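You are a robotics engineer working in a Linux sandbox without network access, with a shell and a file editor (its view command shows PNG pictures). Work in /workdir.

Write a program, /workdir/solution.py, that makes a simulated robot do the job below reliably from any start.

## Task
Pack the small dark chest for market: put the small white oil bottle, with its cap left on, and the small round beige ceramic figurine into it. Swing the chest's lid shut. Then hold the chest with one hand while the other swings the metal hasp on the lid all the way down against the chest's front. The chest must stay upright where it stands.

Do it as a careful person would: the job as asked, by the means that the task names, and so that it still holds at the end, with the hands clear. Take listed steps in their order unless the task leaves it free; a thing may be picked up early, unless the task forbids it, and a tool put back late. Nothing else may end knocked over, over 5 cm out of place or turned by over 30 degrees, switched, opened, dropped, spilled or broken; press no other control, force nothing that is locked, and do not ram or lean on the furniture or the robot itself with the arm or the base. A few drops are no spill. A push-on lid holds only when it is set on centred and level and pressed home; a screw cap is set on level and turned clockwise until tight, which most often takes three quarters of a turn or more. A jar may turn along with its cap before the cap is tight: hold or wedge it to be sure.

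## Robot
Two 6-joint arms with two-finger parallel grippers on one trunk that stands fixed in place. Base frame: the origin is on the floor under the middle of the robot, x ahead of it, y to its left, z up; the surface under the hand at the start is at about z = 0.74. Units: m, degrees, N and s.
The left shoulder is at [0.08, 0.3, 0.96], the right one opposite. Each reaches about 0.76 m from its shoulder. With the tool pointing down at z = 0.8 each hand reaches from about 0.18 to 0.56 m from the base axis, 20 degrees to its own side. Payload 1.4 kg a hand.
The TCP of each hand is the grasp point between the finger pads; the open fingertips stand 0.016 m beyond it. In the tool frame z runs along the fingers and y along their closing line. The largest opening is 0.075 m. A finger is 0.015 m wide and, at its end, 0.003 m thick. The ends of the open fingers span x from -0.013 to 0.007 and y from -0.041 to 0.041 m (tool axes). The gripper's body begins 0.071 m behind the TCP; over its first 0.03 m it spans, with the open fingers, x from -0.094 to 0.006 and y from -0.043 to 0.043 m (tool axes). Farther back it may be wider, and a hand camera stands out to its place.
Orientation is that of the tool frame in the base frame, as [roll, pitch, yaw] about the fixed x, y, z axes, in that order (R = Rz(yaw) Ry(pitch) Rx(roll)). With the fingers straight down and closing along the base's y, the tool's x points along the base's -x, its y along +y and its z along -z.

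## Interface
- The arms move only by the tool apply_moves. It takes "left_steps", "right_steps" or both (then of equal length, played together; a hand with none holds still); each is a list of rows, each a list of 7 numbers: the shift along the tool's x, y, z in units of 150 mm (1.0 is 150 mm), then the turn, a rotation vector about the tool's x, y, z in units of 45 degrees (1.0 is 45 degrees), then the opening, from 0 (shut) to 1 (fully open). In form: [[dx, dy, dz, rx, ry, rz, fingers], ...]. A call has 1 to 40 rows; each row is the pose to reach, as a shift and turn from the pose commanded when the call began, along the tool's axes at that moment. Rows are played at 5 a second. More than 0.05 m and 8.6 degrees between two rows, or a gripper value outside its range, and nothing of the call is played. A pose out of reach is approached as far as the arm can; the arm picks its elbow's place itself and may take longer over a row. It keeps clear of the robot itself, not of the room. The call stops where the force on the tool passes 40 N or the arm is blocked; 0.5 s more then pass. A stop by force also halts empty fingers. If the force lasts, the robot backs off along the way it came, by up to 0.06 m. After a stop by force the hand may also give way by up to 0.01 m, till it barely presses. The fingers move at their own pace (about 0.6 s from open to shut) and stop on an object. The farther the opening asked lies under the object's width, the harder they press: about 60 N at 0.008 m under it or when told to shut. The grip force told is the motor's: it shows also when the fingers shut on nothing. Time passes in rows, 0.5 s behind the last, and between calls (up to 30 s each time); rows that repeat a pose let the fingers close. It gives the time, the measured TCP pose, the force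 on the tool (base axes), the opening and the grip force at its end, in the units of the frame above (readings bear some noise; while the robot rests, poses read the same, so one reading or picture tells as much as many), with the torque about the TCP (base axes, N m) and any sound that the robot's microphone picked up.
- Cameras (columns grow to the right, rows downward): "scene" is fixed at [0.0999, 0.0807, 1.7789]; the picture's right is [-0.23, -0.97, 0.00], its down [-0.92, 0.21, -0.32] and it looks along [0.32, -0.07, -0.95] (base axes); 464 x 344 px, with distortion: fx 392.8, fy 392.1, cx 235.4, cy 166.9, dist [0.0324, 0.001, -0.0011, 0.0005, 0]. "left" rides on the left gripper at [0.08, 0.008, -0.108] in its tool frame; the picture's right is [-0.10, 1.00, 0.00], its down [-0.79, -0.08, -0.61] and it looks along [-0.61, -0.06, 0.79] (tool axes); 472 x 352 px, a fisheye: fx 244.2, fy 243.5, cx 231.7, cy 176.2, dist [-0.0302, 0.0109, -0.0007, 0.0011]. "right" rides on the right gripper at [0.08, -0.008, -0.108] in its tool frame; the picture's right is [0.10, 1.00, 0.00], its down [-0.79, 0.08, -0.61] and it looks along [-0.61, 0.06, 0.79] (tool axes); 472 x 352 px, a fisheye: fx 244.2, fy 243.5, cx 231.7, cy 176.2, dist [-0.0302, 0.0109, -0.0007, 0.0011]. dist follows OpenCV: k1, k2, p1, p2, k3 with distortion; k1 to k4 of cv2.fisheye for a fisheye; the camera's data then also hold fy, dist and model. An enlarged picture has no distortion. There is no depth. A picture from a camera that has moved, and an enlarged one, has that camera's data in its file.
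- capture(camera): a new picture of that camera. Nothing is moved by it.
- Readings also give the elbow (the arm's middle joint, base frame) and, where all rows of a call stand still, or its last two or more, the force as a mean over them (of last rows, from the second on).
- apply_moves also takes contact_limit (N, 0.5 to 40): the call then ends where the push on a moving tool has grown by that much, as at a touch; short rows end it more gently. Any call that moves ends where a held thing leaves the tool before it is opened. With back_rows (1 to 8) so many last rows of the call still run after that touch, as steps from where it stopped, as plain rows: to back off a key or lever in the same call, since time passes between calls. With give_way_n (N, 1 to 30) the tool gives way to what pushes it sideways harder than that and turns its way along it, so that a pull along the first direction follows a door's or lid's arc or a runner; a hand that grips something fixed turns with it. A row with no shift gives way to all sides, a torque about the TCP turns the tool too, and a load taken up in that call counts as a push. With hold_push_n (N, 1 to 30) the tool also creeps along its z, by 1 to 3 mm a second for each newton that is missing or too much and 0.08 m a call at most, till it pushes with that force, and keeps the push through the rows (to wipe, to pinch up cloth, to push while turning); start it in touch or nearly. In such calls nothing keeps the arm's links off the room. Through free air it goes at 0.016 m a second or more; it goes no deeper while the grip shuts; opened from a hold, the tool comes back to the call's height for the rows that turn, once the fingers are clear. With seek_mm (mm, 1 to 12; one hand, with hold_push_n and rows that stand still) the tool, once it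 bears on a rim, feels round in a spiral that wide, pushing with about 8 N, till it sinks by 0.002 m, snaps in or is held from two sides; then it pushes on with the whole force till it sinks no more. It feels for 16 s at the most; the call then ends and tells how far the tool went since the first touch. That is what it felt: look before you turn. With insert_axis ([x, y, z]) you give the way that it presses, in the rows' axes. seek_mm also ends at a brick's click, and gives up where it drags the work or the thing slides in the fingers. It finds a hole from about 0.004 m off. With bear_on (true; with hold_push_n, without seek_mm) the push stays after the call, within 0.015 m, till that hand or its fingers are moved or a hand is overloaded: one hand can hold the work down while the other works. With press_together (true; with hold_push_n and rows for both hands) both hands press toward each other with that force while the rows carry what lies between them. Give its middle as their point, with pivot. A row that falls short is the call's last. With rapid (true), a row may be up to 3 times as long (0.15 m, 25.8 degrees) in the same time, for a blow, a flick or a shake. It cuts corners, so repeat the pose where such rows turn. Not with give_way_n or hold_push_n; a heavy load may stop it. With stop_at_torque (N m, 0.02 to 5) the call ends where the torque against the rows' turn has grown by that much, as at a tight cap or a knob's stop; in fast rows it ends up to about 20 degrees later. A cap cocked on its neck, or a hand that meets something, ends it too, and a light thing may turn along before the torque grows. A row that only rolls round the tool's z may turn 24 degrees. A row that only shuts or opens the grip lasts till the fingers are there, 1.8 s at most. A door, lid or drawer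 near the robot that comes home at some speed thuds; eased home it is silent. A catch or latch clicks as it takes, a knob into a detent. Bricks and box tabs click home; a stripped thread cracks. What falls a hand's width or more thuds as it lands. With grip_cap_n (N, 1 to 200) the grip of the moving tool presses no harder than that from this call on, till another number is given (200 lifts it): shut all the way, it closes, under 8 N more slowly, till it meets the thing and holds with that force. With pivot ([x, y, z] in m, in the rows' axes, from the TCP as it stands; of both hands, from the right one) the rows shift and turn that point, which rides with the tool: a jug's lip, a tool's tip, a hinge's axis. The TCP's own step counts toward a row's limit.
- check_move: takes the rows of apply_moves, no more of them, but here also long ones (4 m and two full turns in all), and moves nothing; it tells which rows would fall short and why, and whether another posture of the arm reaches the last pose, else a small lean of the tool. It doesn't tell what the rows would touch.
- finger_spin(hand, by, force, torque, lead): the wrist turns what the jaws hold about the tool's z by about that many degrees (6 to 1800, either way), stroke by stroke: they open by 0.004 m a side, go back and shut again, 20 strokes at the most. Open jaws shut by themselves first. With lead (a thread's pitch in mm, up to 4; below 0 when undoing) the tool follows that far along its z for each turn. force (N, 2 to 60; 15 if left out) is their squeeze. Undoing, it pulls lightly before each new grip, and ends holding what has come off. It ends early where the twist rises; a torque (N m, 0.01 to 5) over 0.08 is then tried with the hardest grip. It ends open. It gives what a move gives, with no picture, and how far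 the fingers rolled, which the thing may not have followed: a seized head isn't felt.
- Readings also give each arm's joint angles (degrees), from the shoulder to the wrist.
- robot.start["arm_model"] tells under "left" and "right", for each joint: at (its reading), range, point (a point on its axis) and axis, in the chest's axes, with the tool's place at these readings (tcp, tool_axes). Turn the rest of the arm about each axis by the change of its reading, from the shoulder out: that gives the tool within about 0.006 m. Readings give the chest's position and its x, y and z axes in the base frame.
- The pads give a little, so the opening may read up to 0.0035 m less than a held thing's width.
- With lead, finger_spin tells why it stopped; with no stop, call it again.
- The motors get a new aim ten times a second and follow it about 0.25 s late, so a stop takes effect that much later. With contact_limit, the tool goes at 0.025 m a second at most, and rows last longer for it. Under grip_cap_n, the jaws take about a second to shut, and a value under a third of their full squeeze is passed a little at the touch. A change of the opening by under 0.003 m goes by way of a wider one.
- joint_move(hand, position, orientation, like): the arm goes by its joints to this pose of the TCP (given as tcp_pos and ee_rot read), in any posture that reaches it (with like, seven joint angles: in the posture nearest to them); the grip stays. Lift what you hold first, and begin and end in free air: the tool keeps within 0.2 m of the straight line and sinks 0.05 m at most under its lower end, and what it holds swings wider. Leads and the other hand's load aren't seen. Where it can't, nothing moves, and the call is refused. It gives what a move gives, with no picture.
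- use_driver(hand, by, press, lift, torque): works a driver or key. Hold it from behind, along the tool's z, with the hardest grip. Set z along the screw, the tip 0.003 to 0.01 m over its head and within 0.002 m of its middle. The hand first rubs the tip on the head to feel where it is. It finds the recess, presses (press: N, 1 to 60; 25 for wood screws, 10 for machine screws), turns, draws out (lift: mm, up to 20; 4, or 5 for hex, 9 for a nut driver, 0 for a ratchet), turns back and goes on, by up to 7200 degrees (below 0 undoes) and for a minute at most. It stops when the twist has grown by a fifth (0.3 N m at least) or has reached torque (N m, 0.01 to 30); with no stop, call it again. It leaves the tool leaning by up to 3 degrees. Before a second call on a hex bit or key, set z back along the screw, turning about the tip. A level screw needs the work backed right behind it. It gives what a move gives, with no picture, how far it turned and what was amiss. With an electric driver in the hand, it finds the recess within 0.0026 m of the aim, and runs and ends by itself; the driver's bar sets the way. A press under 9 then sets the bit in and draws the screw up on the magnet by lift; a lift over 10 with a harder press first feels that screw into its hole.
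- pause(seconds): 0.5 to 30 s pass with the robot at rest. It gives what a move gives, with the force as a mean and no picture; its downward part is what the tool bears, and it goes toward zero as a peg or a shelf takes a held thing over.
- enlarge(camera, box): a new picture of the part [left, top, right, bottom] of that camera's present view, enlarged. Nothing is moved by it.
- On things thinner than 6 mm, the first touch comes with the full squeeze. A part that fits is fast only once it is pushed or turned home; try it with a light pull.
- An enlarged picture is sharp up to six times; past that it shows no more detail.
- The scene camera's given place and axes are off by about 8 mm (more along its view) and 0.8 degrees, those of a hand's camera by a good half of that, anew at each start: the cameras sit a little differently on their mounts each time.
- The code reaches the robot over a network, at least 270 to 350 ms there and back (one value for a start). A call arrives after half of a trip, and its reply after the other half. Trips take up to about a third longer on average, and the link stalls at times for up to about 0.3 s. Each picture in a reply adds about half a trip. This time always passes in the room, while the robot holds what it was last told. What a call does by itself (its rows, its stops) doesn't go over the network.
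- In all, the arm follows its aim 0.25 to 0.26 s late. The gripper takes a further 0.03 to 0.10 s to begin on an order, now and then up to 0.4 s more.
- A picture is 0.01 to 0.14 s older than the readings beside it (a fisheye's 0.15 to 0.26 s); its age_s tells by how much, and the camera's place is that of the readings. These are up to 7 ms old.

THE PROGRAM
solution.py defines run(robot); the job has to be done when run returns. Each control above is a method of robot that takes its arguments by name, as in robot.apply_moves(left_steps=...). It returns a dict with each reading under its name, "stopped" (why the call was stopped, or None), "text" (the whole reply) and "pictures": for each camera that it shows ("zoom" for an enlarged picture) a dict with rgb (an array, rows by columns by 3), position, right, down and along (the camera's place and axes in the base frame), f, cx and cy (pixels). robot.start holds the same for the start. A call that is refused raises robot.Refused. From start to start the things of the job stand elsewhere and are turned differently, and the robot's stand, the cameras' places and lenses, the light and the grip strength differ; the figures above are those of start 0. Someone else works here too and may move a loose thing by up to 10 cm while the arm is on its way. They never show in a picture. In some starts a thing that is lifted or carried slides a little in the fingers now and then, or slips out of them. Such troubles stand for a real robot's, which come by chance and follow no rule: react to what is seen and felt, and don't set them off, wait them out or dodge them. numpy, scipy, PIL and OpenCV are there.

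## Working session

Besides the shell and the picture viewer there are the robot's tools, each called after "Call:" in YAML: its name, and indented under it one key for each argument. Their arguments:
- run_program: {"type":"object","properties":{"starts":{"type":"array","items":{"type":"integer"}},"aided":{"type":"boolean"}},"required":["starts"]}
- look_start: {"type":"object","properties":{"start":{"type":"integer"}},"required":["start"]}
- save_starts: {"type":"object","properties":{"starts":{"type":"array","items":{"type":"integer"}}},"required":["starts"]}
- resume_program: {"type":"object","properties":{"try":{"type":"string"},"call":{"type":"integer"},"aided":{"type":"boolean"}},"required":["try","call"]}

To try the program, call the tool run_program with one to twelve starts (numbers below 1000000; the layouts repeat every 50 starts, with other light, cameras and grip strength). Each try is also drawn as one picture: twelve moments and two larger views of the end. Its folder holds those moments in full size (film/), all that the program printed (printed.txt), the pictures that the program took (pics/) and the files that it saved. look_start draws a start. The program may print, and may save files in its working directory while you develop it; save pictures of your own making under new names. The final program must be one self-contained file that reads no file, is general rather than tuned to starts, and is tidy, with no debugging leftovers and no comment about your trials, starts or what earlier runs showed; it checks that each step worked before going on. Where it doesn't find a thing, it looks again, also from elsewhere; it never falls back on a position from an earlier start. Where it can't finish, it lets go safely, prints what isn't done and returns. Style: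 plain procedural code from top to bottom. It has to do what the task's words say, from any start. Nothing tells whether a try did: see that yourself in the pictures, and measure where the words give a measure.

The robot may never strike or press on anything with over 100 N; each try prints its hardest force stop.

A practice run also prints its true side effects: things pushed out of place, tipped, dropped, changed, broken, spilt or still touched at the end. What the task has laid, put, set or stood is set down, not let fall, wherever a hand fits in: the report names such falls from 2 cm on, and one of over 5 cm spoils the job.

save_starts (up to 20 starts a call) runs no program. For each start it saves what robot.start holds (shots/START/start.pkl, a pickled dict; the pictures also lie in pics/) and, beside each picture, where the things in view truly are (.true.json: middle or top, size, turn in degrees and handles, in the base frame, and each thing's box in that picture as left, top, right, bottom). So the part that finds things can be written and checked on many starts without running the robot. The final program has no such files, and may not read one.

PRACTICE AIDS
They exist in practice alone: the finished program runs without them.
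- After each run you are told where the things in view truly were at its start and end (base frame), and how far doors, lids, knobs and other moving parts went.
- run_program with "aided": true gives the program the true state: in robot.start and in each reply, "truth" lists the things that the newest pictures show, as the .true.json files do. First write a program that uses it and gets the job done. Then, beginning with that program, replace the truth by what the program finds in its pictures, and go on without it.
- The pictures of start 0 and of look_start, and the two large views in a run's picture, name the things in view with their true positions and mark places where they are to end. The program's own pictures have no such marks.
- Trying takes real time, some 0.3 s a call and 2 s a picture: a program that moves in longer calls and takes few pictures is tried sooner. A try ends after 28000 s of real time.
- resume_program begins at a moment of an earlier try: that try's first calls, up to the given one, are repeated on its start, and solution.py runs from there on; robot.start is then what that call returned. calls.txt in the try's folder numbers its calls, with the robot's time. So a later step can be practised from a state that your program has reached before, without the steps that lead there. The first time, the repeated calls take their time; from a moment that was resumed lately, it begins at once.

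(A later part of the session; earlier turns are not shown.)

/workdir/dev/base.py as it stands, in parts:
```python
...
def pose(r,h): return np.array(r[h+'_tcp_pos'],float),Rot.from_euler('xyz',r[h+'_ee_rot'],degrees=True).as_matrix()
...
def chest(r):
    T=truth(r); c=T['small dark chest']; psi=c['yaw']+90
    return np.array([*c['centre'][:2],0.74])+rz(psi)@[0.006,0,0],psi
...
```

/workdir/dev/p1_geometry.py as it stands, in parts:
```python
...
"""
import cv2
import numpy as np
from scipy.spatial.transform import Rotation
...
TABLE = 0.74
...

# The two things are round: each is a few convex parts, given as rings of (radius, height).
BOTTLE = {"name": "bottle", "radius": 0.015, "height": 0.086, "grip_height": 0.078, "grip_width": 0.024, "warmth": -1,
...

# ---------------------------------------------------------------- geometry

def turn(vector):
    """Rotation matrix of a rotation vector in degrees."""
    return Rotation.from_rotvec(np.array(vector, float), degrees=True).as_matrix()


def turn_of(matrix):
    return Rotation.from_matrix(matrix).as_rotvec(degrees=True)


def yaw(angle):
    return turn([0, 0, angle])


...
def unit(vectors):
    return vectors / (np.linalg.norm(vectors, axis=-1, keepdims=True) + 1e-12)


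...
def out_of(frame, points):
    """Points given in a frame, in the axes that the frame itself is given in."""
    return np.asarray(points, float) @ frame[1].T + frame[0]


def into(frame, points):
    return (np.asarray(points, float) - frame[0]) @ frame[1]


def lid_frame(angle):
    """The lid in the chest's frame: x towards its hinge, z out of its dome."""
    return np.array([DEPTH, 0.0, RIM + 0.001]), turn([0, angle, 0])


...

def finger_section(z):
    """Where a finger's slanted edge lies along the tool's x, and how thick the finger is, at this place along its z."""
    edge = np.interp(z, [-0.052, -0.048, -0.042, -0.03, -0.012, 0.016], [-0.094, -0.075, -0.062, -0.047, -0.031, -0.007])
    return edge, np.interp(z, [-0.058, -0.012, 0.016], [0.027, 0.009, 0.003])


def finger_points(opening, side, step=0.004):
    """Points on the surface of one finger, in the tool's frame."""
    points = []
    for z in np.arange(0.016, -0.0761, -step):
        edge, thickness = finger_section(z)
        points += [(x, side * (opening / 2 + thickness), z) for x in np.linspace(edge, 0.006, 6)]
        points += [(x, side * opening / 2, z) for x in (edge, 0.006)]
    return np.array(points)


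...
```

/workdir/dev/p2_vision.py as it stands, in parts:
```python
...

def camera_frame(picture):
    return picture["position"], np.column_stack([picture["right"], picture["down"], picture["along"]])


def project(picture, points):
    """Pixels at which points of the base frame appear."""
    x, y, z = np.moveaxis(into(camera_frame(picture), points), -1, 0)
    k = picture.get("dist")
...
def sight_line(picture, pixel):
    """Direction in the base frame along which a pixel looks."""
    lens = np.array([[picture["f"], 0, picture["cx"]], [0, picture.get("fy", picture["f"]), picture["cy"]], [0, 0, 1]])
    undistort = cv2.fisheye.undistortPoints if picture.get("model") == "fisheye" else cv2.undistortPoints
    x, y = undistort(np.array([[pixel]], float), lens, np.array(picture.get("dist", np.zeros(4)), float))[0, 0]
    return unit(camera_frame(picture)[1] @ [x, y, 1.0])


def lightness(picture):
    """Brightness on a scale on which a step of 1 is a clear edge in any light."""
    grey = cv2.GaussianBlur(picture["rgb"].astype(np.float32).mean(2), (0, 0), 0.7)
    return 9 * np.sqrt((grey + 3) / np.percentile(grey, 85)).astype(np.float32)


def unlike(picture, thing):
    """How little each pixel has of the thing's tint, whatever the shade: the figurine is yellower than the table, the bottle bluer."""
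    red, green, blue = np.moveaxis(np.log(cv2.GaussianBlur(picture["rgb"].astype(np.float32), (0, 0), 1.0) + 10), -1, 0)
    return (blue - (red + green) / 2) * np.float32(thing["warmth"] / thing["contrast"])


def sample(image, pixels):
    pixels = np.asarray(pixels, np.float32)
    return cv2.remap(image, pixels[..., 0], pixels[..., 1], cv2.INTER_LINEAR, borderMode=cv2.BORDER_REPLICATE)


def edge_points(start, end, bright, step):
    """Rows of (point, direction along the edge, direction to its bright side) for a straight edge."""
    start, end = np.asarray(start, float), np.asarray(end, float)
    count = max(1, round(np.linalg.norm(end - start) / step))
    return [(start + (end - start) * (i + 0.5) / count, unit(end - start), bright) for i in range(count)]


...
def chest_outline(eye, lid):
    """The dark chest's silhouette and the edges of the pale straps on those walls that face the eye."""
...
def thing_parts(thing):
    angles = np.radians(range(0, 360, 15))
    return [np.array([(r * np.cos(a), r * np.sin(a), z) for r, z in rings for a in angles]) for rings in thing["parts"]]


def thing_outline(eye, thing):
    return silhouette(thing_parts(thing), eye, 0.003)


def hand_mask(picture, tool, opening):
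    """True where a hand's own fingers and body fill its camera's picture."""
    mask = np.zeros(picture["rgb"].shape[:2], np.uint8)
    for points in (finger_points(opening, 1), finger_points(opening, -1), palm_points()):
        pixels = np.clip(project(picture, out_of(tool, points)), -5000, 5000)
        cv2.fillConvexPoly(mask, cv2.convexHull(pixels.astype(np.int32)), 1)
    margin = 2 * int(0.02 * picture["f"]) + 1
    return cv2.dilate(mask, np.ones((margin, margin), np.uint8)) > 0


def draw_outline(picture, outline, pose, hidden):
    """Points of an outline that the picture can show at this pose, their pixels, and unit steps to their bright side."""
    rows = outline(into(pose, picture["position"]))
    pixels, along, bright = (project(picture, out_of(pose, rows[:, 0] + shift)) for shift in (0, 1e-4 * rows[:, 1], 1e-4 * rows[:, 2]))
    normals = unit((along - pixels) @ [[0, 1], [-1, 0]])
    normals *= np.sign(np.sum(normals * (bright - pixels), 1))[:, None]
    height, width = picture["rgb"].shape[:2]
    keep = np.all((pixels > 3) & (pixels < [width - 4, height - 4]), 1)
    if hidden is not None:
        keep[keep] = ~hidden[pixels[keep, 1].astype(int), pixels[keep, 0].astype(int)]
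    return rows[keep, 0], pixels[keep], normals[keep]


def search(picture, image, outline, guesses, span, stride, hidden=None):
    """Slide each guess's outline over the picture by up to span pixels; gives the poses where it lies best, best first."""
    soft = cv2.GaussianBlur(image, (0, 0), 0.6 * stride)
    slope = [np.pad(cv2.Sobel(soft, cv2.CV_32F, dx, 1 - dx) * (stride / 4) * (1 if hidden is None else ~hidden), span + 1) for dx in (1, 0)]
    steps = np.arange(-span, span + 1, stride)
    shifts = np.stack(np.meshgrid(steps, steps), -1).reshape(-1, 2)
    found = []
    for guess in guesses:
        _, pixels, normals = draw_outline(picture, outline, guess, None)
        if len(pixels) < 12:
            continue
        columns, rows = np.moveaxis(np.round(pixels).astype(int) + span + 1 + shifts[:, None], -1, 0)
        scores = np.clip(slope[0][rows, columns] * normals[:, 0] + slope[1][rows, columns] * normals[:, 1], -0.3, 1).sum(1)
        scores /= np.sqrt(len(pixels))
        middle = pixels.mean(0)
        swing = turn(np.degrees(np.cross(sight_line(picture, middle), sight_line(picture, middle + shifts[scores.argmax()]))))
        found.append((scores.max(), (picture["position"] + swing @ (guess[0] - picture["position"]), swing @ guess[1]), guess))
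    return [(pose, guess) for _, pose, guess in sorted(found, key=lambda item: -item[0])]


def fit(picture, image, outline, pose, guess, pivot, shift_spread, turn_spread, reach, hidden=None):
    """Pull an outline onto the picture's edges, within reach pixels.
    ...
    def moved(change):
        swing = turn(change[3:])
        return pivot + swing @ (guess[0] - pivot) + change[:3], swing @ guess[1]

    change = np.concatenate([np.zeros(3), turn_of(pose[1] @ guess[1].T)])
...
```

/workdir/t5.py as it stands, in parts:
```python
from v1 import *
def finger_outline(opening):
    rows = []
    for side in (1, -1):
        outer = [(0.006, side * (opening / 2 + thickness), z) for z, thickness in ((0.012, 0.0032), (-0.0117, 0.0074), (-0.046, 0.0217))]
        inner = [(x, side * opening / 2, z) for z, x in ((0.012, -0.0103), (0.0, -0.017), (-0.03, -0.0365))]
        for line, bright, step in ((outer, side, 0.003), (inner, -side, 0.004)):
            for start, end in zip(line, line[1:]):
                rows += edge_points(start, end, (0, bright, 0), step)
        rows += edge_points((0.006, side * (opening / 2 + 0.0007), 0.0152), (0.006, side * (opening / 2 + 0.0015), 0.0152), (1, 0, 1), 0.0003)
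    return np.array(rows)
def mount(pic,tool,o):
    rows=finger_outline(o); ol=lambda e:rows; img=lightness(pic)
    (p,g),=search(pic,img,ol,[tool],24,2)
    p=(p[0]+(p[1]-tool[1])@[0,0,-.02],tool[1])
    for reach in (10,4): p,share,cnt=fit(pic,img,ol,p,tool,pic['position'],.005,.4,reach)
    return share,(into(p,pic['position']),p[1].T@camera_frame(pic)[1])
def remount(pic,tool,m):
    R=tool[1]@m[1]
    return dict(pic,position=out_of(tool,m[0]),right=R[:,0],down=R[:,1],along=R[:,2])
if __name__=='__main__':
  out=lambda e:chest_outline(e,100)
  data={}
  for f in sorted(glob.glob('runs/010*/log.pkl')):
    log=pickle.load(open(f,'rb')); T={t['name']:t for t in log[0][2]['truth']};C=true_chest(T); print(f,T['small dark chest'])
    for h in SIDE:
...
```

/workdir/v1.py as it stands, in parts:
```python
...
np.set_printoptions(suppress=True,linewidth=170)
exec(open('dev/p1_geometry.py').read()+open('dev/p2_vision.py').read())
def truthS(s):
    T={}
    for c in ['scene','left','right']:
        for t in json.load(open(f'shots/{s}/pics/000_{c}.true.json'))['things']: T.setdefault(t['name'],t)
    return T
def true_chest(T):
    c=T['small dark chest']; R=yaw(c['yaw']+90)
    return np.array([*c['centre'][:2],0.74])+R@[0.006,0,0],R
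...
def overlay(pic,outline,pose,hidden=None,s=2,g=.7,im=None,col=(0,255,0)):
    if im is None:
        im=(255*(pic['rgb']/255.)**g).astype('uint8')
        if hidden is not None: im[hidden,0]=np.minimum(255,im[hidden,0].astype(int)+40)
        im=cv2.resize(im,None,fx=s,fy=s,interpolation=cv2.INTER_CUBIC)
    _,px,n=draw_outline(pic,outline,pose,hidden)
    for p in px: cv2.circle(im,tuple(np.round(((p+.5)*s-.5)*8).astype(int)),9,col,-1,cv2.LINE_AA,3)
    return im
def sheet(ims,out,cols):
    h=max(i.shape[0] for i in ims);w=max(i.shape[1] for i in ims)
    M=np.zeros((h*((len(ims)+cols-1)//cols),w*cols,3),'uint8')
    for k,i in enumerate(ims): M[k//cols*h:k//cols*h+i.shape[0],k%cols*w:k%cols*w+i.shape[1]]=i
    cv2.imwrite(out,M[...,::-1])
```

View /workdir/pics/a.png

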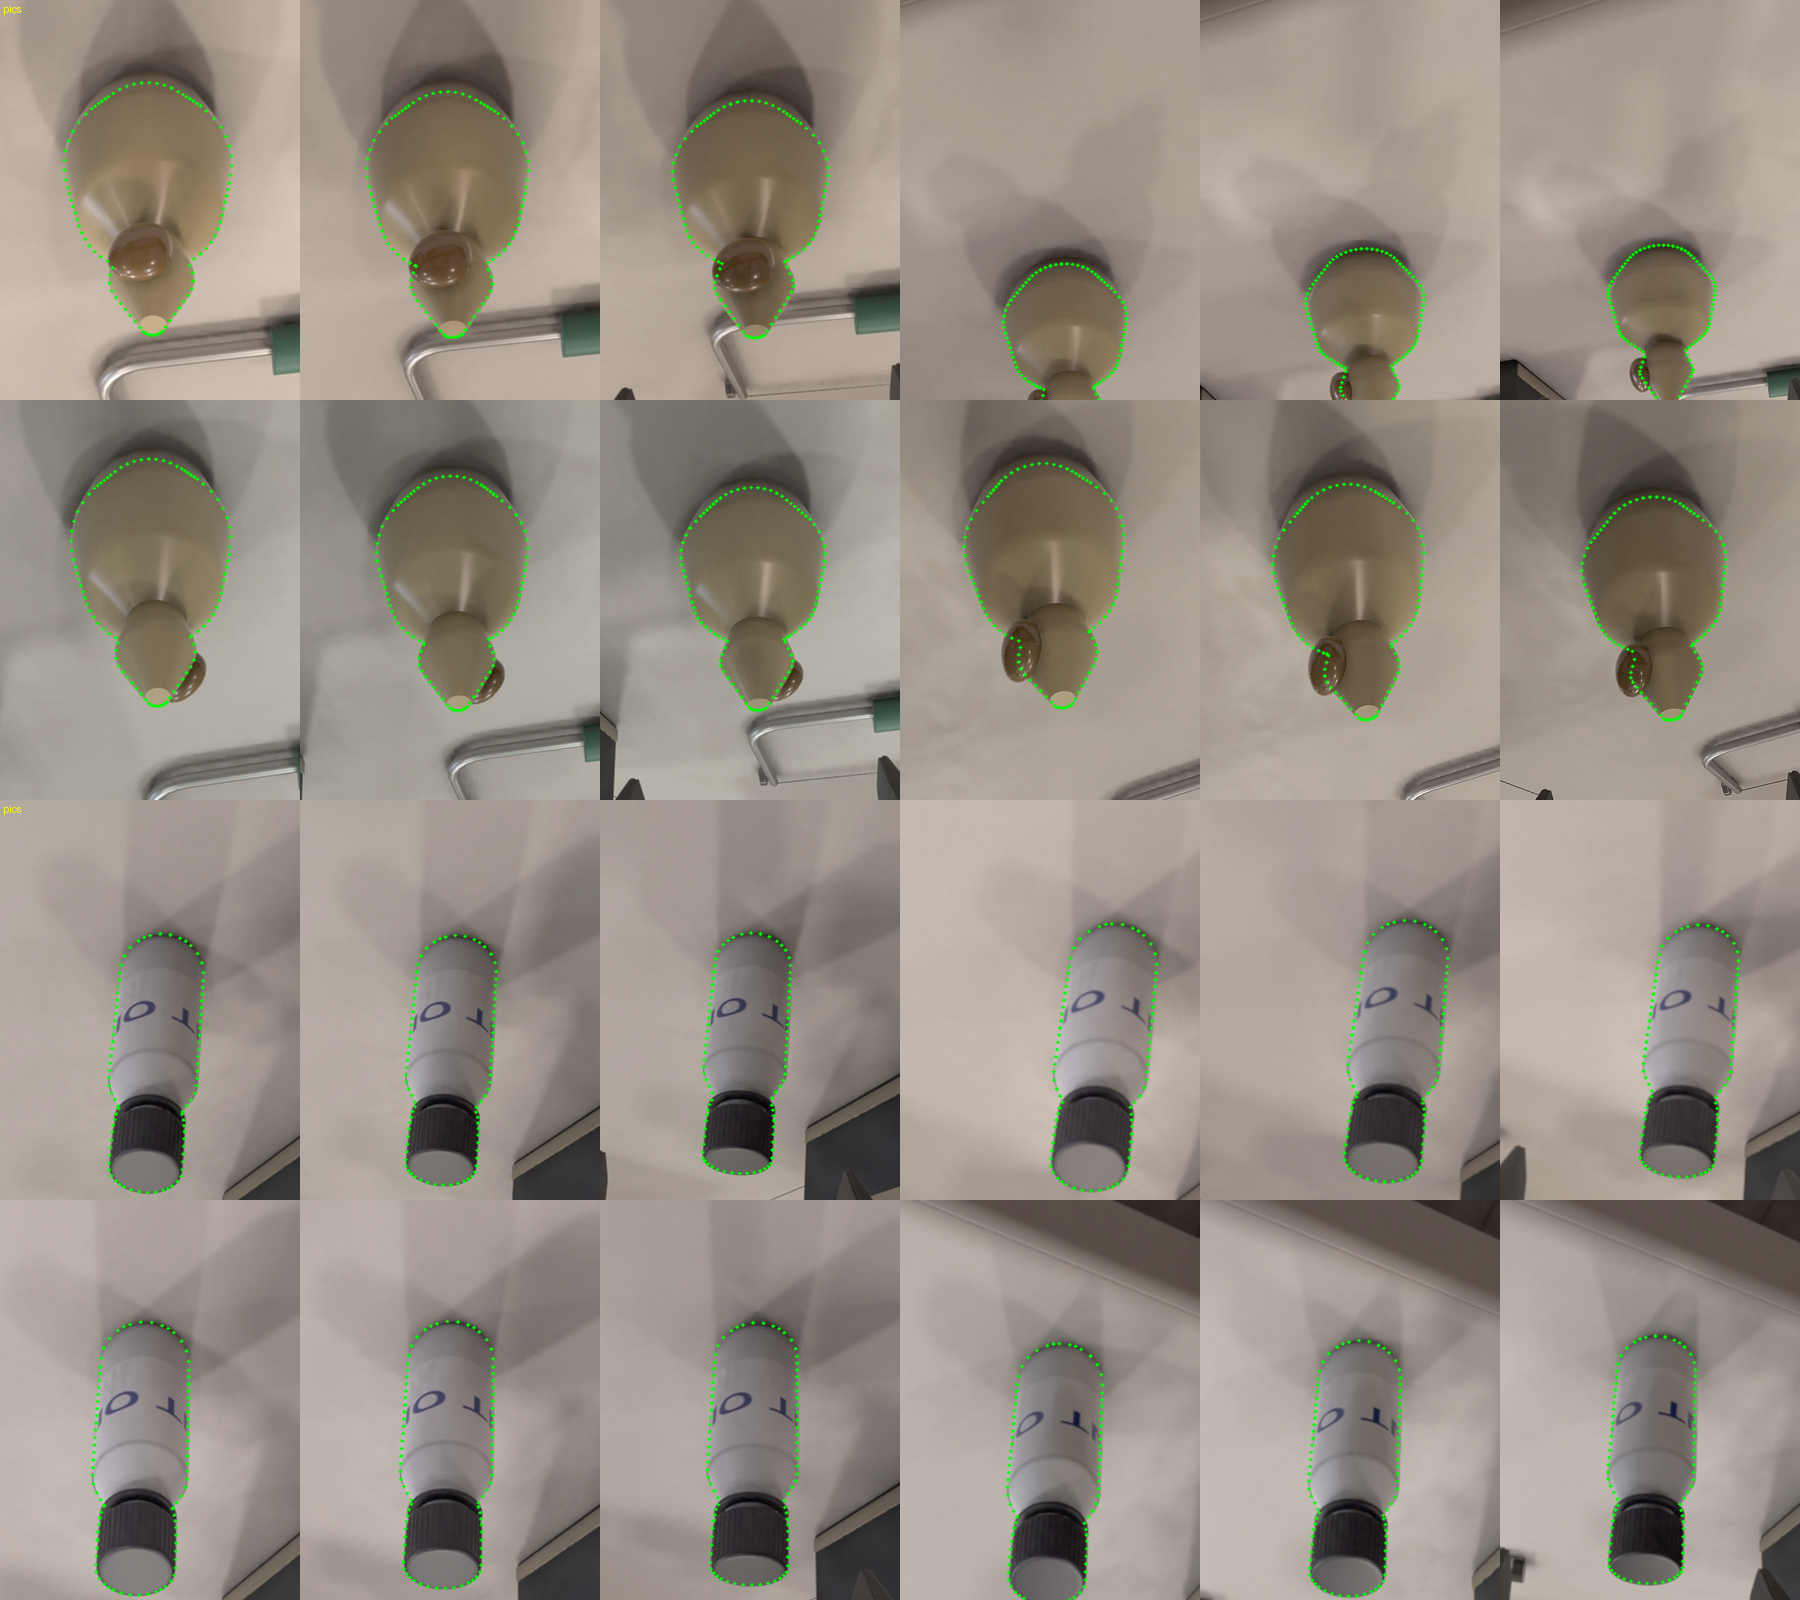

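```bash
cd /workdir; cp dev/p1_geometry.py dev/old_p1.py; cp dev/p2_vision.py dev/old_p2.py
python3 - <<'E'
s=open('dev/p1_geometry.py').read()
i=s.index('# The two things are round'); j=s.index('# ---------------------------------------------------------------- geometry')
s=s[:i]+'''# The two things are round: each is two convex parts, given as rings of (radius, height).
# Each is gripped near its top and goes into its own part of the chest.
BOTTLE = SimpleNamespace(name="bottle", radius=0.015, height=0.086, grip_height=0.078, grip_width=0.024, warmth=-30,
                         spot=(0.016, -0.039),
                         rings=[[(0.0137, 0.0), (0.015, 0.002), (0.015, 0.0513), (0.0076, 0.0655)],
                                [(0.0115, 0.0655), (0.012, 0.07), (0.012, 0.085), (0.011, 0.086)]])
FIGURINE = SimpleNamespace(name="figurine", radius=0.0275, height=0.075, grip_height=0.058, grip_width=0.027, warmth=12,
                           spot=(0.006, 0.014),
                           rings=[[(0.019, 0.0), (0.0275, 0.0147), (0.023, 0.034), (0.009, 0.047)],
                                  [(0.009, 0.047), (0.0133, 0.058), (0.0035, 0.075)]])


'''+s[j:]
s=s.replace('import cv2\n','from types import SimpleNamespace\n\nimport cv2\n')
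s=s.replace('''def lid_frame(angle):''','''def chain(frame, pose):
    return out_of(frame, pose[0]), frame[1] @ pose[1]


def seen_from(frame, pose):
    return into(frame, pose[0]), frame[1].T @ pose[1]


def shifted(pose, shift):
    return pose[0] + shift, pose[1]


def turned(pose, vector, pivot):
    swing = turn(vector)
    return pivot + swing @ (pose[0] - pivot), swing @ pose[1]


def apart(first, second):
    """Distance and angle between two poses."""
    return np.linalg.norm(second[0] - first[0]), np.linalg.norm(turn_of(first[1].T @ second[1]))


def turn_between(first, second):
    """The shortest turn that takes one direction to another."""
    axis = np.cross(first, second)
    return unit(axis) * np.degrees(np.arctan2(np.linalg.norm(axis), np.dot(first, second)))


def lid_frame(angle):''')
i=s.index('def finger_section'); j=s.index('def finger_points')
s=s[:i]+'''def finger_section(z):
    """Where a finger's slanted edge lies along the tool's x, and how thick the finger is, at this place along its z."""
    edge = np.interp(z, [-0.052, -0.048, -0.042, -0.03, -0.012, 0.016], [-0.094, -0.075, -0.062, -0.047, -0.031, -0.007])
    return edge, np.interp(z, [-0.052, -0.012, 0.016], [0.024, 0.008, 0.003])


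'''+s[j:]
open('dev/p1_geometry.py','w').write(s)

s=open('dev/p2_vision.py').read()
i=s.index('def unlike'); j=s.index('def sample')
s=s[:i]+'''def unlike(picture, thing):
    """How little each pixel has of the thing's colour, whatever the shade.

    The figurine is yellower than the table. The bottle is bluer, and its cap is much darker.
    """
    rgb = cv2.GaussianBlur(picture["rgb"].astype(np.float32), (0, 0), 0.8)
    red, green, blue = np.moveaxis(np.log(rgb + 10), -1, 0)
    image = thing.warmth * (blue - (red + green) / 2)
    if thing is BOTTLE:
        image += 7 * np.minimum(rgb.mean(2) / np.percentile(rgb, 70), 0.55)
    return image.astype(np.float32)


'''+s[j:]
s=s.replace('''def camera_frame(picture):
    return picture["position"], np.column_stack([picture["right"], picture["down"], picture["along"]])
''','''def camera_frame(picture):
    return picture["position"], np.column_stack([picture["right"], picture["down"], picture["along"]])


def taken_from(picture, frame):
    return dict(picture, position=frame[0], right=frame[1][:, 0], down=frame[1][:, 1], along=frame[1][:, 2])
''')
s=s.replace('thing["parts"]','thing.rings')
i=s.index('def hand_mask'); j=s.index('def draw_outline')
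s=s[:i]+'''def finger_outline(opening):
    """The edges of its own dark fingers that a hand's camera sees against the table."""
    rows = []
    for side in (1, -1):
        outer = [(0.006, side * (opening / 2 + thickness), z) for z, thickness in ((0.012, 0.0032), (-0.0117, 0.0074), (-0.046, 0.0217))]
        inner = [(x, side * opening / 2, z) for z, x in ((0.012, -0.0103), (0.0, -0.017), (-0.03, -0.0365))]
        for line, bright, step in ((outer, side, 0.003), (inner, -side, 0.004)):
            for start, end in zip(line, line[1:]):
                rows += edge_points(start, end, (0, bright, 0), step)
        tip = [(0.006, side * (opening / 2 + thickness), 0.0152) for thickness in (0.0007, 0.0015)]
        rows += edge_points(*tip, (1, 0, 1), 0.0003)
    return np.array(rows)


def cover(picture, parts, margin):
    """True where convex parts, given by their corners, fill the picture."""
    mask = np.zeros(picture["rgb"].shape[:2], np.uint8)
    for points in parts:
        cv2.fillConvexPoly(mask, cv2.convexHull(np.clip(project(picture, points), -5000, 5000).astype(np.int32)), 1)
    size = 2 * int(np.radians(margin) * picture["f"]) + 1
    return cv2.dilate(mask, np.ones((size, size), np.uint8)) > 0


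'''+s[j:]
s=s.replace('''        middle = pixels.mean(0)
        swing = turn(np.degrees(np.cross(sight_line(picture, middle), sight_line(picture, middle + shifts[scores.argmax()]))))
        found.append((scores.max(), (picture["position"] + swing @ (guess[0] - picture["position"]), swing @ guess[1]), guess))
    return [(pose, guess) for _, pose, guess in sorted(found, key=lambda item: -item[0])]
''','''        middle = pixels.mean(0)
        swing = turn_between(sight_line(picture, middle), sight_line(picture, middle + shifts[scores.argmax()]))
        found.append((scores.max(), turned(guess, swing, picture["position"]), guess))
    return sorted(found, key=lambda item: -item[0])
''').replace("gives the poses where it lies best, best first.","gives (score, pose, guess), best first.")
s=s.replace('''        swing = turn(change[3:])
        return pivot + swing @ (guess[0] - pivot) + change[:3], swing @ guess[1]
''','''        return shifted(turned(guess, change[3:], pivot), change[:3])
''')
open('dev/p2_vision.py','w').write(s)
E
cat > t11.py <<'E'
from v1 import *
def onto(picture,pose,guess,lift):
    "slide along the sight line back to the guess's height, keeping the guess's turn"
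    mid=guess[0]+guess[1]@[0,0,lift]; ray=pose[0]+pose[1]@[0,0,lift]-picture['position']
    return guess[0]+picture['position']+ray*(mid[2]-picture['position'][2])/ray[2]-mid,guess[1]
ims=[]
for s in range(40):
    d=pickle.load(open(f'shots/{s}/start.pkl','rb')); pic=d['pictures']['scene']; T=truthS(s); C=true_chest(T)
    t0=time.time(); ol=lambda e:chest_outline(e,100); img=lightness(pic)
    G=[(np.array([x,y,TABLE]),yaw(a)) for x in(.38,.58) for y in(-.2,0,.2) for a in range(-60,61,10)]
    F=search(pic,img,ol,G,int(.12*pic['f']),2)
    R=[]
    for sc,p,g in F[:4]:
        g=onto(pic,p,g,.1); R.append(fit(pic,img,ol,g,g,g[0],(.02,.02,.015),(.8,.8,10),4))
    P,share,cnt=max(R,key=lambda a:a[2])
    line='%2d chest %s %.1f sh %.2f sc %.1f t %.1f |'%(s,((P[0]-C[0])*1000).round(0),turn_of(P[1]@C[1].T)[2],share,F[0][0],time.time()-t0)
    for th,nm in((BOTTLE,'small oil bottle'),(FIGURINE,'cream hen figurine')):
        t0=time.time(); img=unlike(pic,th); ol=lambda e:thing_outline(e,th)
        G=[(np.array([x,y,TABLE]),np.eye(3)) for x in np.arange(.28,.8,.1) for y in np.arange(-.5,.56,.1)]
        F=search(pic,img,ol,G,int(.06*pic['f']),1)
        L=[]
        for sc,p,g in F:
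            g=onto(pic,p,g,.04)
            if all(np.linalg.norm(g[0]-o)>.03 for _,o in L): L.append((sc,g[0]))
        e=[np.linalg.norm(o[:2]-T[nm]['centre'][:2]) for _,o in L]; k=int(np.argmin(e))
        line+=' %s rank %d err %.0f sc %.1f other %.1f t %.1f|'%(th.name,k,e[k]*1000,L[k][0],L[0 if k else 1][0],time.time()-t0)
    print(line)
E
python3 t11.py
```

```text
 0 chest [-11.  -6. -13.] 0.0 sh 0.82 sc 12.1 t 2.2 | bottle rank 5 err 14 sc 5.3 other 7.3 t 0.8| figurine rank 0 err 16 sc 7.8 other 4.9 t 0.7|
 1 chest [  3.  -6. -13.] -0.6 sh 0.81 sc 10.5 t 2.8 | bottle rank 2 err 6 sc 5.7 other 7.3 t 0.9| figurine rank 0 err 5 sc 7.8 other 4.8 t 0.9|
 2 chest [ -3. -15.  -9.] -0.6 sh 0.87 sc 11.1 t 1.7 | bottle rank 0 err 17 sc 6.9 other 6.8 t 0.8| figurine rank 0 err 17 sc 7.9 other 4.5 t 0.6|
 3 chest [-4. -1. -5.] -0.4 sh 0.87 sc 12.7 t 1.9 | bottle rank 14 err 5 sc 4.8 other 6.9 t 0.7| figurine rank 0 err 2 sc 7.9 other 5.0 t 0.7|
 4 chest [-4.  0. -5.] 0.2 sh 0.87 sc 12.3 t 1.5 | bottle rank 6 err 4 sc 5.6 other 7.5 t 0.7| figurine rank 0 err 5 sc 7.9 other 6.1 t 0.6|
 5 chest [ 7. -9. -1.] 0.0 sh 0.85 sc 12.5 t 1.9 | bottle rank 9 err 18 sc 5.0 other 7.0 t 0.7| figurine rank 0 err 13 sc 7.8 other 5.1 t 0.6|
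 6 chest [ 20. -20. -23.] -1.1 sh 0.79 sc 10.7 t 2.1 | bottle rank 5 err 36 sc 5.5 other 6.7 t 0.7| figurine rank 0 err 24 sc 7.8 other 3.6 t 0.7|
 7 chest [-16.   0.  -1.] -0.3 sh 0.85 sc 12.9 t 1.8 | bottle rank 9 err 15 sc 5.7 other 7.3 t 0.7| figurine rank 0 err 17 sc 7.8 other 4.7 t 0.7|
 8 chest [ 2.  5. -4.] 0.1 sh 0.83 sc 10.3 t 2.2 | bottle rank 0 err 6 sc 7.4 other 7.2 t 0.7| figurine rank 0 err 9 sc 5.8 other 3.8 t 0.7|
 9 chest [  1. -10.  -9.] 0.5 sh 0.79 sc 13.3 t 1.9 | bottle rank 1 err 10 sc 6.3 other 7.3 t 0.7| figurine rank 0 err 13 sc 8.7 other 5.6 t 0.7|
10 chest [  5.  12. -16.] -0.6 sh 0.78 sc 12.6 t 1.6 | bottle rank 3 err 8 sc 5.9 other 8.3 t 0.7| figurine rank 0 err 10 sc 7.7 other 4.7 t 0.6|
11 chest [ 3. 11. -6.] 1.0 sh 0.83 sc 12.1 t 2.4 | bottle rank 5 err 9 sc 5.4 other 7.5 t 0.8| figurine rank 0 err 9 sc 7.7 other 4.5 t 0.8|
12 chest [ 20.   3. -29.] 0.6 sh 0.86 sc 12.1 t 1.7 | bottle rank 4 err 30 sc 5.5 other 6.2 t 0.7| figurine rank 0 err 8 sc 7.7 other 4.0 t 0.6|
13 chest [22.  3. -4.] 1.5 sh 0.84 sc 13.5 t 2.4 | bottle rank 4 err 25 sc 6.4 other 7.7 t 0.8| figurine rank 0 err 15 sc 7.6 other 5.4 t 0.8|
14 chest [  5.  -6. -12.] -0.1 sh 0.83 sc 11.9 t 2.0 | bottle rank 3 err 13 sc 5.4 other 6.7 t 0.8| figurine rank 0 err 5 sc 7.8 other 5.5 t 0.7|
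15 chest [-10.  -1.  -7.] 0.2 sh 0.82 sc 11.2 t 1.9 | bottle rank 3 err 10 sc 6.8 other 7.5 t 0.7| figurine rank 2 err 13 sc 4.6 other 5.2 t 0.7|
16 chest [ 16.  -4. -18.] -0.1 sh 0.85 sc 12.5 t 1.9 | bottle rank 4 err 18 sc 5.5 other 6.7 t 0.7| figurine rank 0 err 14 sc 7.8 other 5.4 t 0.7|
17 chest [-8.  3. -5.] 0.4 sh 0.83 sc 12.6 t 2.3 | bottle rank 2 err 8 sc 6.2 other 7.6 t 0.8| figurine rank 0 err 9 sc 7.6 other 4.5 t 0.8|
18 chest [ -0. -13.  -2.] 0.7 sh 0.81 sc 12.6 t 1.4 | bottle rank 20 err 21 sc 3.8 other 7.2 t 0.7| figurine rank 0 err 14 sc 6.7 other 4.1 t 0.6|
19 chest [ -6.   2. -31.] 0.3 sh 0.80 sc 11.6 t 1.7 | bottle rank 9 err 18 sc 4.8 other 6.7 t 0.7| figurine rank 0 err 16 sc 7.7 other 5.1 t 0.7|
20 chest [  3.   3. -15.] 0.5 sh 0.75 sc 12.4 t 1.7 | bottle rank 3 err 9 sc 6.3 other 7.3 t 0.8| figurine rank 0 err 2 sc 4.2 other 3.8 t 0.7|
21 chest [ -7. -18.  -2.] -0.3 sh 0.83 sc 12.7 t 2.0 | bottle rank 4 err 23 sc 5.5 other 6.3 t 0.8| figurine rank 0 err 16 sc 7.8 other 4.8 t 0.8|
22 chest [ 8.  7. -7.] -0.2 sh 0.87 sc 13.0 t 2.5 | bottle rank 11 err 9 sc 4.6 other 6.4 t 0.8| figurine rank 0 err 10 sc 7.8 other 5.1 t 0.9|
23 chest [-15.  16. -15.] -0.4 sh 0.86 sc 12.3 t 2.8 | bottle rank 7 err 20 sc 5.5 other 6.7 t 0.9| figurine rank 0 err 24 sc 7.9 other 4.5 t 1.0|
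24 chest [-17.  -0.  -4.] -0.9 sh 0.81 sc 12.7 t 2.8 | bottle rank 11 err 17 sc 4.9 other 6.3 t 1.0| figurine rank 0 err 17 sc 7.8 other 4.7 t 0.9|
25 chest [-15.   5.  -1.] 1.5 sh 0.90 sc 10.0 t 1.7 | bottle rank 0 err 13 sc 7.7 other 6.4 t 0.7| figurine rank 0 err 14 sc 6.6 other 5.3 t 0.7|
26 chest [  2.  -2. -17.] 0.2 sh 0.78 sc 11.9 t 2.4 | bottle rank 2 err 6 sc 6.1 other 6.8 t 0.8| figurine rank 0 err 13 sc 6.1 other 4.8 t 0.8|
27 chest [-11.   1.  -6.] 0.5 sh 0.81 sc 11.7 t 2.2 | bottle rank 5 err 9 sc 5.1 other 6.3 t 0.9| figurine rank 0 err 12 sc 7.7 other 4.7 t 0.8|
28 chest [ -1.   9. -13.] -0.6 sh 0.84 sc 13.4 t 2.0 | bottle rank 9 err 6 sc 5.2 other 7.2 t 0.8| figurine rank 0 err 10 sc 7.8 other 6.2 t 0.8|
29 chest [  1.   2. -22.] 0.0 sh 0.80 sc 13.7 t 3.0 | bottle rank 4 err 4 sc 5.5 other 7.1 t 1.0| figurine rank 0 err 6 sc 7.6 other 4.9 t 0.9|
30 chest [ 14.  -1. -18.] 0.7 sh 0.83 sc 12.2 t 1.9 | bottle rank 19 err 7 sc 3.8 other 6.7 t 0.7| figurine rank 0 err 6 sc 7.6 other 5.6 t 0.7|
31 chest [  9.  15. -10.] -0.2 sh 0.83 sc 13.2 t 2.0 | bottle rank 6 err 13 sc 5.6 other 6.7 t 0.7| figurine rank 0 err 16 sc 7.7 other 4.7 t 0.7|
32 chest [ -7.  -4. -33.] 0.4 sh 0.83 sc 12.8 t 2.0 | bottle rank 2 err 16 sc 6.1 other 7.7 t 0.7| figurine rank 0 err 25 sc 7.9 other 4.5 t 0.7|
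33 chest [-12.  22.  -4.] -0.4 sh 0.87 sc 13.3 t 2.2 | bottle rank 4 err 23 sc 6.0 other 7.4 t 0.8| figurine rank 0 err 23 sc 6.3 other 4.3 t 0.7|
34 chest [-5.  2. -9.] 0.3 sh 0.83 sc 9.1 t 1.8 | bottle rank 0 err 4 sc 7.6 other 7.3 t 0.7| figurine rank 0 err 7 sc 7.8 other 4.8 t 0.6|
35 chest [ -8. -10. -14.] 0.3 sh 0.89 sc 13.6 t 1.7 | bottle rank 5 err 16 sc 5.5 other 6.9 t 0.7| figurine rank 0 err 17 sc 7.9 other 4.1 t 0.7|
36 chest [-14.  -2. -12.] 0.1 sh 0.82 sc 10.6 t 1.7 | bottle rank 1 err 13 sc 7.3 other 7.6 t 0.7| figurine rank 0 err 24 sc 4.5 other 4.1 t 0.6|
37 chest [13.  4. -4.] -0.1 sh 0.88 sc 13.8 t 1.9 | bottle rank 5 err 12 sc 5.4 other 6.7 t 0.7| figurine rank 0 err 11 sc 7.8 other 5.3 t 0.7|
38 chest [21.  4. -3.] 0.4 sh 0.81 sc 12.8 t 2.1 | bottle rank 8 err 25 sc 5.2 other 6.8 t 0.8| figurine rank 0 err 24 sc 7.5 other 4.4 t 0.7|
39 chest [  3.   8. -13.] 0.3 sh 0.82 sc 13.3 t 1.7 | bottle rank 8 err 5 sc 5.3 other 7.0 t 0.7| figurine rank 0 err 8 sc 7.8 other 4.9 t 0.7|
```

```bash
cd /workdir; cat > t12.py <<'E'
from v1 import *
def onto(picture,pose,guess,lift):
    mid=guess[0]+guess[1]@[0,0,lift]; ray=pose[0]+pose[1]@[0,0,lift]-picture['position']
    return guess[0]+picture['position']+ray*(mid[2]-picture['position'][2])/ray[2]-mid,guess[1]
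def disc(r): return cv2.getStructuringElement(cv2.MORPH_ELLIPSE,(2*int(r)+1,)*2)
ims=[]
for s in range(40):
    d=pickle.load(open(f'shots/{s}/start.pkl','rb')); pic=d['pictures']['scene']; T=truthS(s); C=true_chest(T)
    grey=pic['rgb'].mean(2); dark=np.uint8(grey<.55*np.percentile(grey,70))
    sc=pic['f']/np.linalg.norm(pic['position']-C[0])
    dark=cv2.morphologyEx(dark,cv2.MORPH_CLOSE,disc(.006*sc))
    n,lab,st,_=cv2.connectedComponentsWithStats(dark)
    big=(st[:,4]>(0.07*sc)**2)[lab]&(dark>0)
    hid=cv2.dilate(np.uint8(big),disc(3))>0
    line='%2d'%s
    for th,nm in((BOTTLE,'small oil bottle'),(FIGURINE,'cream hen figurine')):
        t0=time.time(); img=unlike(pic,th); ol=lambda e:thing_outline(e,th)
        G=[(np.array([x,y,TABLE]),np.eye(3)) for x in np.arange(.28,.8,.1) for y in np.arange(-.5,.56,.1)]
        F=search(pic,img,ol,G,int(.06*pic['f']),1,hid)
        L=[]
        for sc,p,g in F:
            g=onto(pic,p,g,.04)
            if all(np.linalg.norm(g[0]-o)>.03 for _,o in L): L.append((sc,g[0]))
        e=[np.linalg.norm(o[:2]-T[nm]['centre'][:2]) for _,o in L]; k=int(np.argmin(e))
        line+=' %s rank %d err %.0f sc %.1f other %.1f |'%(th.name,k,e[k]*1000,L[k][0],L[0 if k else 1][0])
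        if k and len(ims)<9:
            im=overlay(pic,ol,(L[k][1],np.eye(3)),hid,s=1.3); ims.append(overlay(pic,ol,(L[0][1],np.eye(3)),None,s=1.3,im=im,col=(255,0,255)))
    print(line)
sheet(ims,'pics/a.png',3)
E
python3 t12.py
```

```text
 0 bottle rank 0 err 14 sc 5.3 other 4.4 | figurine rank 0 err 16 sc 7.8 other 1.4 |
 1 bottle rank 0 err 6 sc 5.7 other 3.7 | figurine rank 0 err 5 sc 7.8 other 1.7 |
 2 bottle rank 0 err 17 sc 6.9 other 4.5 | figurine rank 0 err 17 sc 7.9 other 2.3 |
 3 bottle rank 0 err 5 sc 5.2 other 5.0 | figurine rank 0 err 2 sc 7.9 other 3.1 |
 4 bottle rank 0 err 4 sc 5.6 other 4.5 | figurine rank 0 err 5 sc 7.9 other 2.6 |
 5 bottle rank 0 err 18 sc 5.0 other 4.5 | figurine rank 0 err 13 sc 7.8 other 1.4 |
 6 bottle rank 15 err 33 sc 0.8 other 3.5 | figurine rank 0 err 24 sc 7.8 other 1.8 |
 7 bottle rank 0 err 15 sc 5.7 other 4.8 | figurine rank 0 err 17 sc 7.8 other 2.1 |
 8 bottle rank 0 err 6 sc 7.4 other 4.4 | figurine rank 0 err 9 sc 1.8 other 1.5 |
 9 bottle rank 0 err 10 sc 6.3 other 3.4 | figurine rank 0 err 13 sc 8.7 other 2.8 |
10 bottle rank 0 err 7 sc 6.8 other 2.2 | figurine rank 0 err 9 sc 3.2 other 2.2 |
11 bottle rank 0 err 9 sc 5.4 other 4.9 | figurine rank 0 err 9 sc 3.5 other 1.5 |
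12 bottle rank 9 err 20 sc 1.5 other 4.0 | figurine rank 0 err 8 sc 7.7 other 2.3 |
13 bottle rank 0 err 25 sc 6.4 other 3.5 | figurine rank 0 err 15 sc 7.6 other 2.1 |
14 bottle rank 0 err 13 sc 5.4 other 3.7 | figurine rank 0 err 5 sc 7.8 other 2.0 |
15 bottle rank 0 err 10 sc 6.8 other 3.7 | figurine rank 0 err 9 sc 1.9 other 1.4 |
16 bottle rank 0 err 17 sc 5.9 other 3.6 | figurine rank 0 err 14 sc 7.8 other 1.8 |
17 bottle rank 0 err 8 sc 6.2 other 4.6 | figurine rank 0 err 9 sc 7.6 other 1.8 |
18 bottle rank 1 err 21 sc 3.8 other 4.7 | figurine rank 0 err 19 sc 5.9 other 1.5 |
19 bottle rank 4 err 14 sc 3.5 other 4.8 | figurine rank 0 err 13 sc 4.1 other 1.8 |
20 bottle rank 0 err 9 sc 6.3 other 4.5 | figurine rank 15 err 40 sc 0.5 other 1.5 |
21 bottle rank 0 err 23 sc 5.5 other 4.1 | figurine rank 0 err 16 sc 7.8 other 1.3 |
22 bottle rank 3 err 11 sc 2.1 other 4.0 | figurine rank 0 err 10 sc 7.8 other 1.9 |
23 bottle rank 0 err 20 sc 5.5 other 4.7 | figurine rank 0 err 24 sc 7.9 other 2.5 |
24 bottle rank 0 err 17 sc 4.9 other 4.4 | figurine rank 0 err 20 sc 1.4 other 1.4 |
25 bottle rank 0 err 13 sc 7.7 other 3.0 | figurine rank 0 err 14 sc 3.6 other 1.7 |
26 bottle rank 0 err 6 sc 6.1 other 2.6 | figurine rank 14 err 18 sc 0.6 other 1.7 |
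27 bottle rank 0 err 9 sc 5.1 other 4.9 | figurine rank 0 err 12 sc 7.7 other 1.8 |
28 bottle rank 0 err 6 sc 5.2 other 4.6 | figurine rank 0 err 10 sc 7.8 other 2.3 |
29 bottle rank 0 err 4 sc 5.5 other 4.7 | figurine rank 0 err 6 sc 7.6 other 3.4 |
30 bottle rank 12 err 5 sc 1.2 other 4.9 | figurine rank 0 err 9 sc 4.4 other 2.1 |
31 bottle rank 0 err 13 sc 5.6 other 4.6 | figurine rank 0 err 16 sc 7.7 other 2.1 |
32 bottle rank 0 err 16 sc 6.1 other 3.8 | figurine rank 0 err 22 sc 2.6 other 2.0 |
33 bottle rank 0 err 23 sc 6.0 other 4.6 | figurine rank 20 err 6 sc 0.5 other 2.8 |
34 bottle rank 0 err 4 sc 7.6 other 4.6 | figurine rank 0 err 7 sc 7.8 other 1.6 |
35 bottle rank 0 err 16 sc 5.5 other 4.6 | figurine rank 0 err 17 sc 7.9 other 2.0 |
36 bottle rank 0 err 13 sc 7.3 other 3.2 | figurine rank 32 err 80 sc 0.2 other 2.0 |
37 bottle rank 0 err 12 sc 5.4 other 4.6 | figurine rank 0 err 16 sc 1.9 other 1.5 |
38 bottle rank 0 err 25 sc 5.2 other 4.6 | figurine rank 5 err 20 sc 1.0 other 1.5 |
39 bottle rank 0 err 5 sc 5.3 other 5.1 | figurine rank 0 err 4 sc 7.0 other 2.5 |
```

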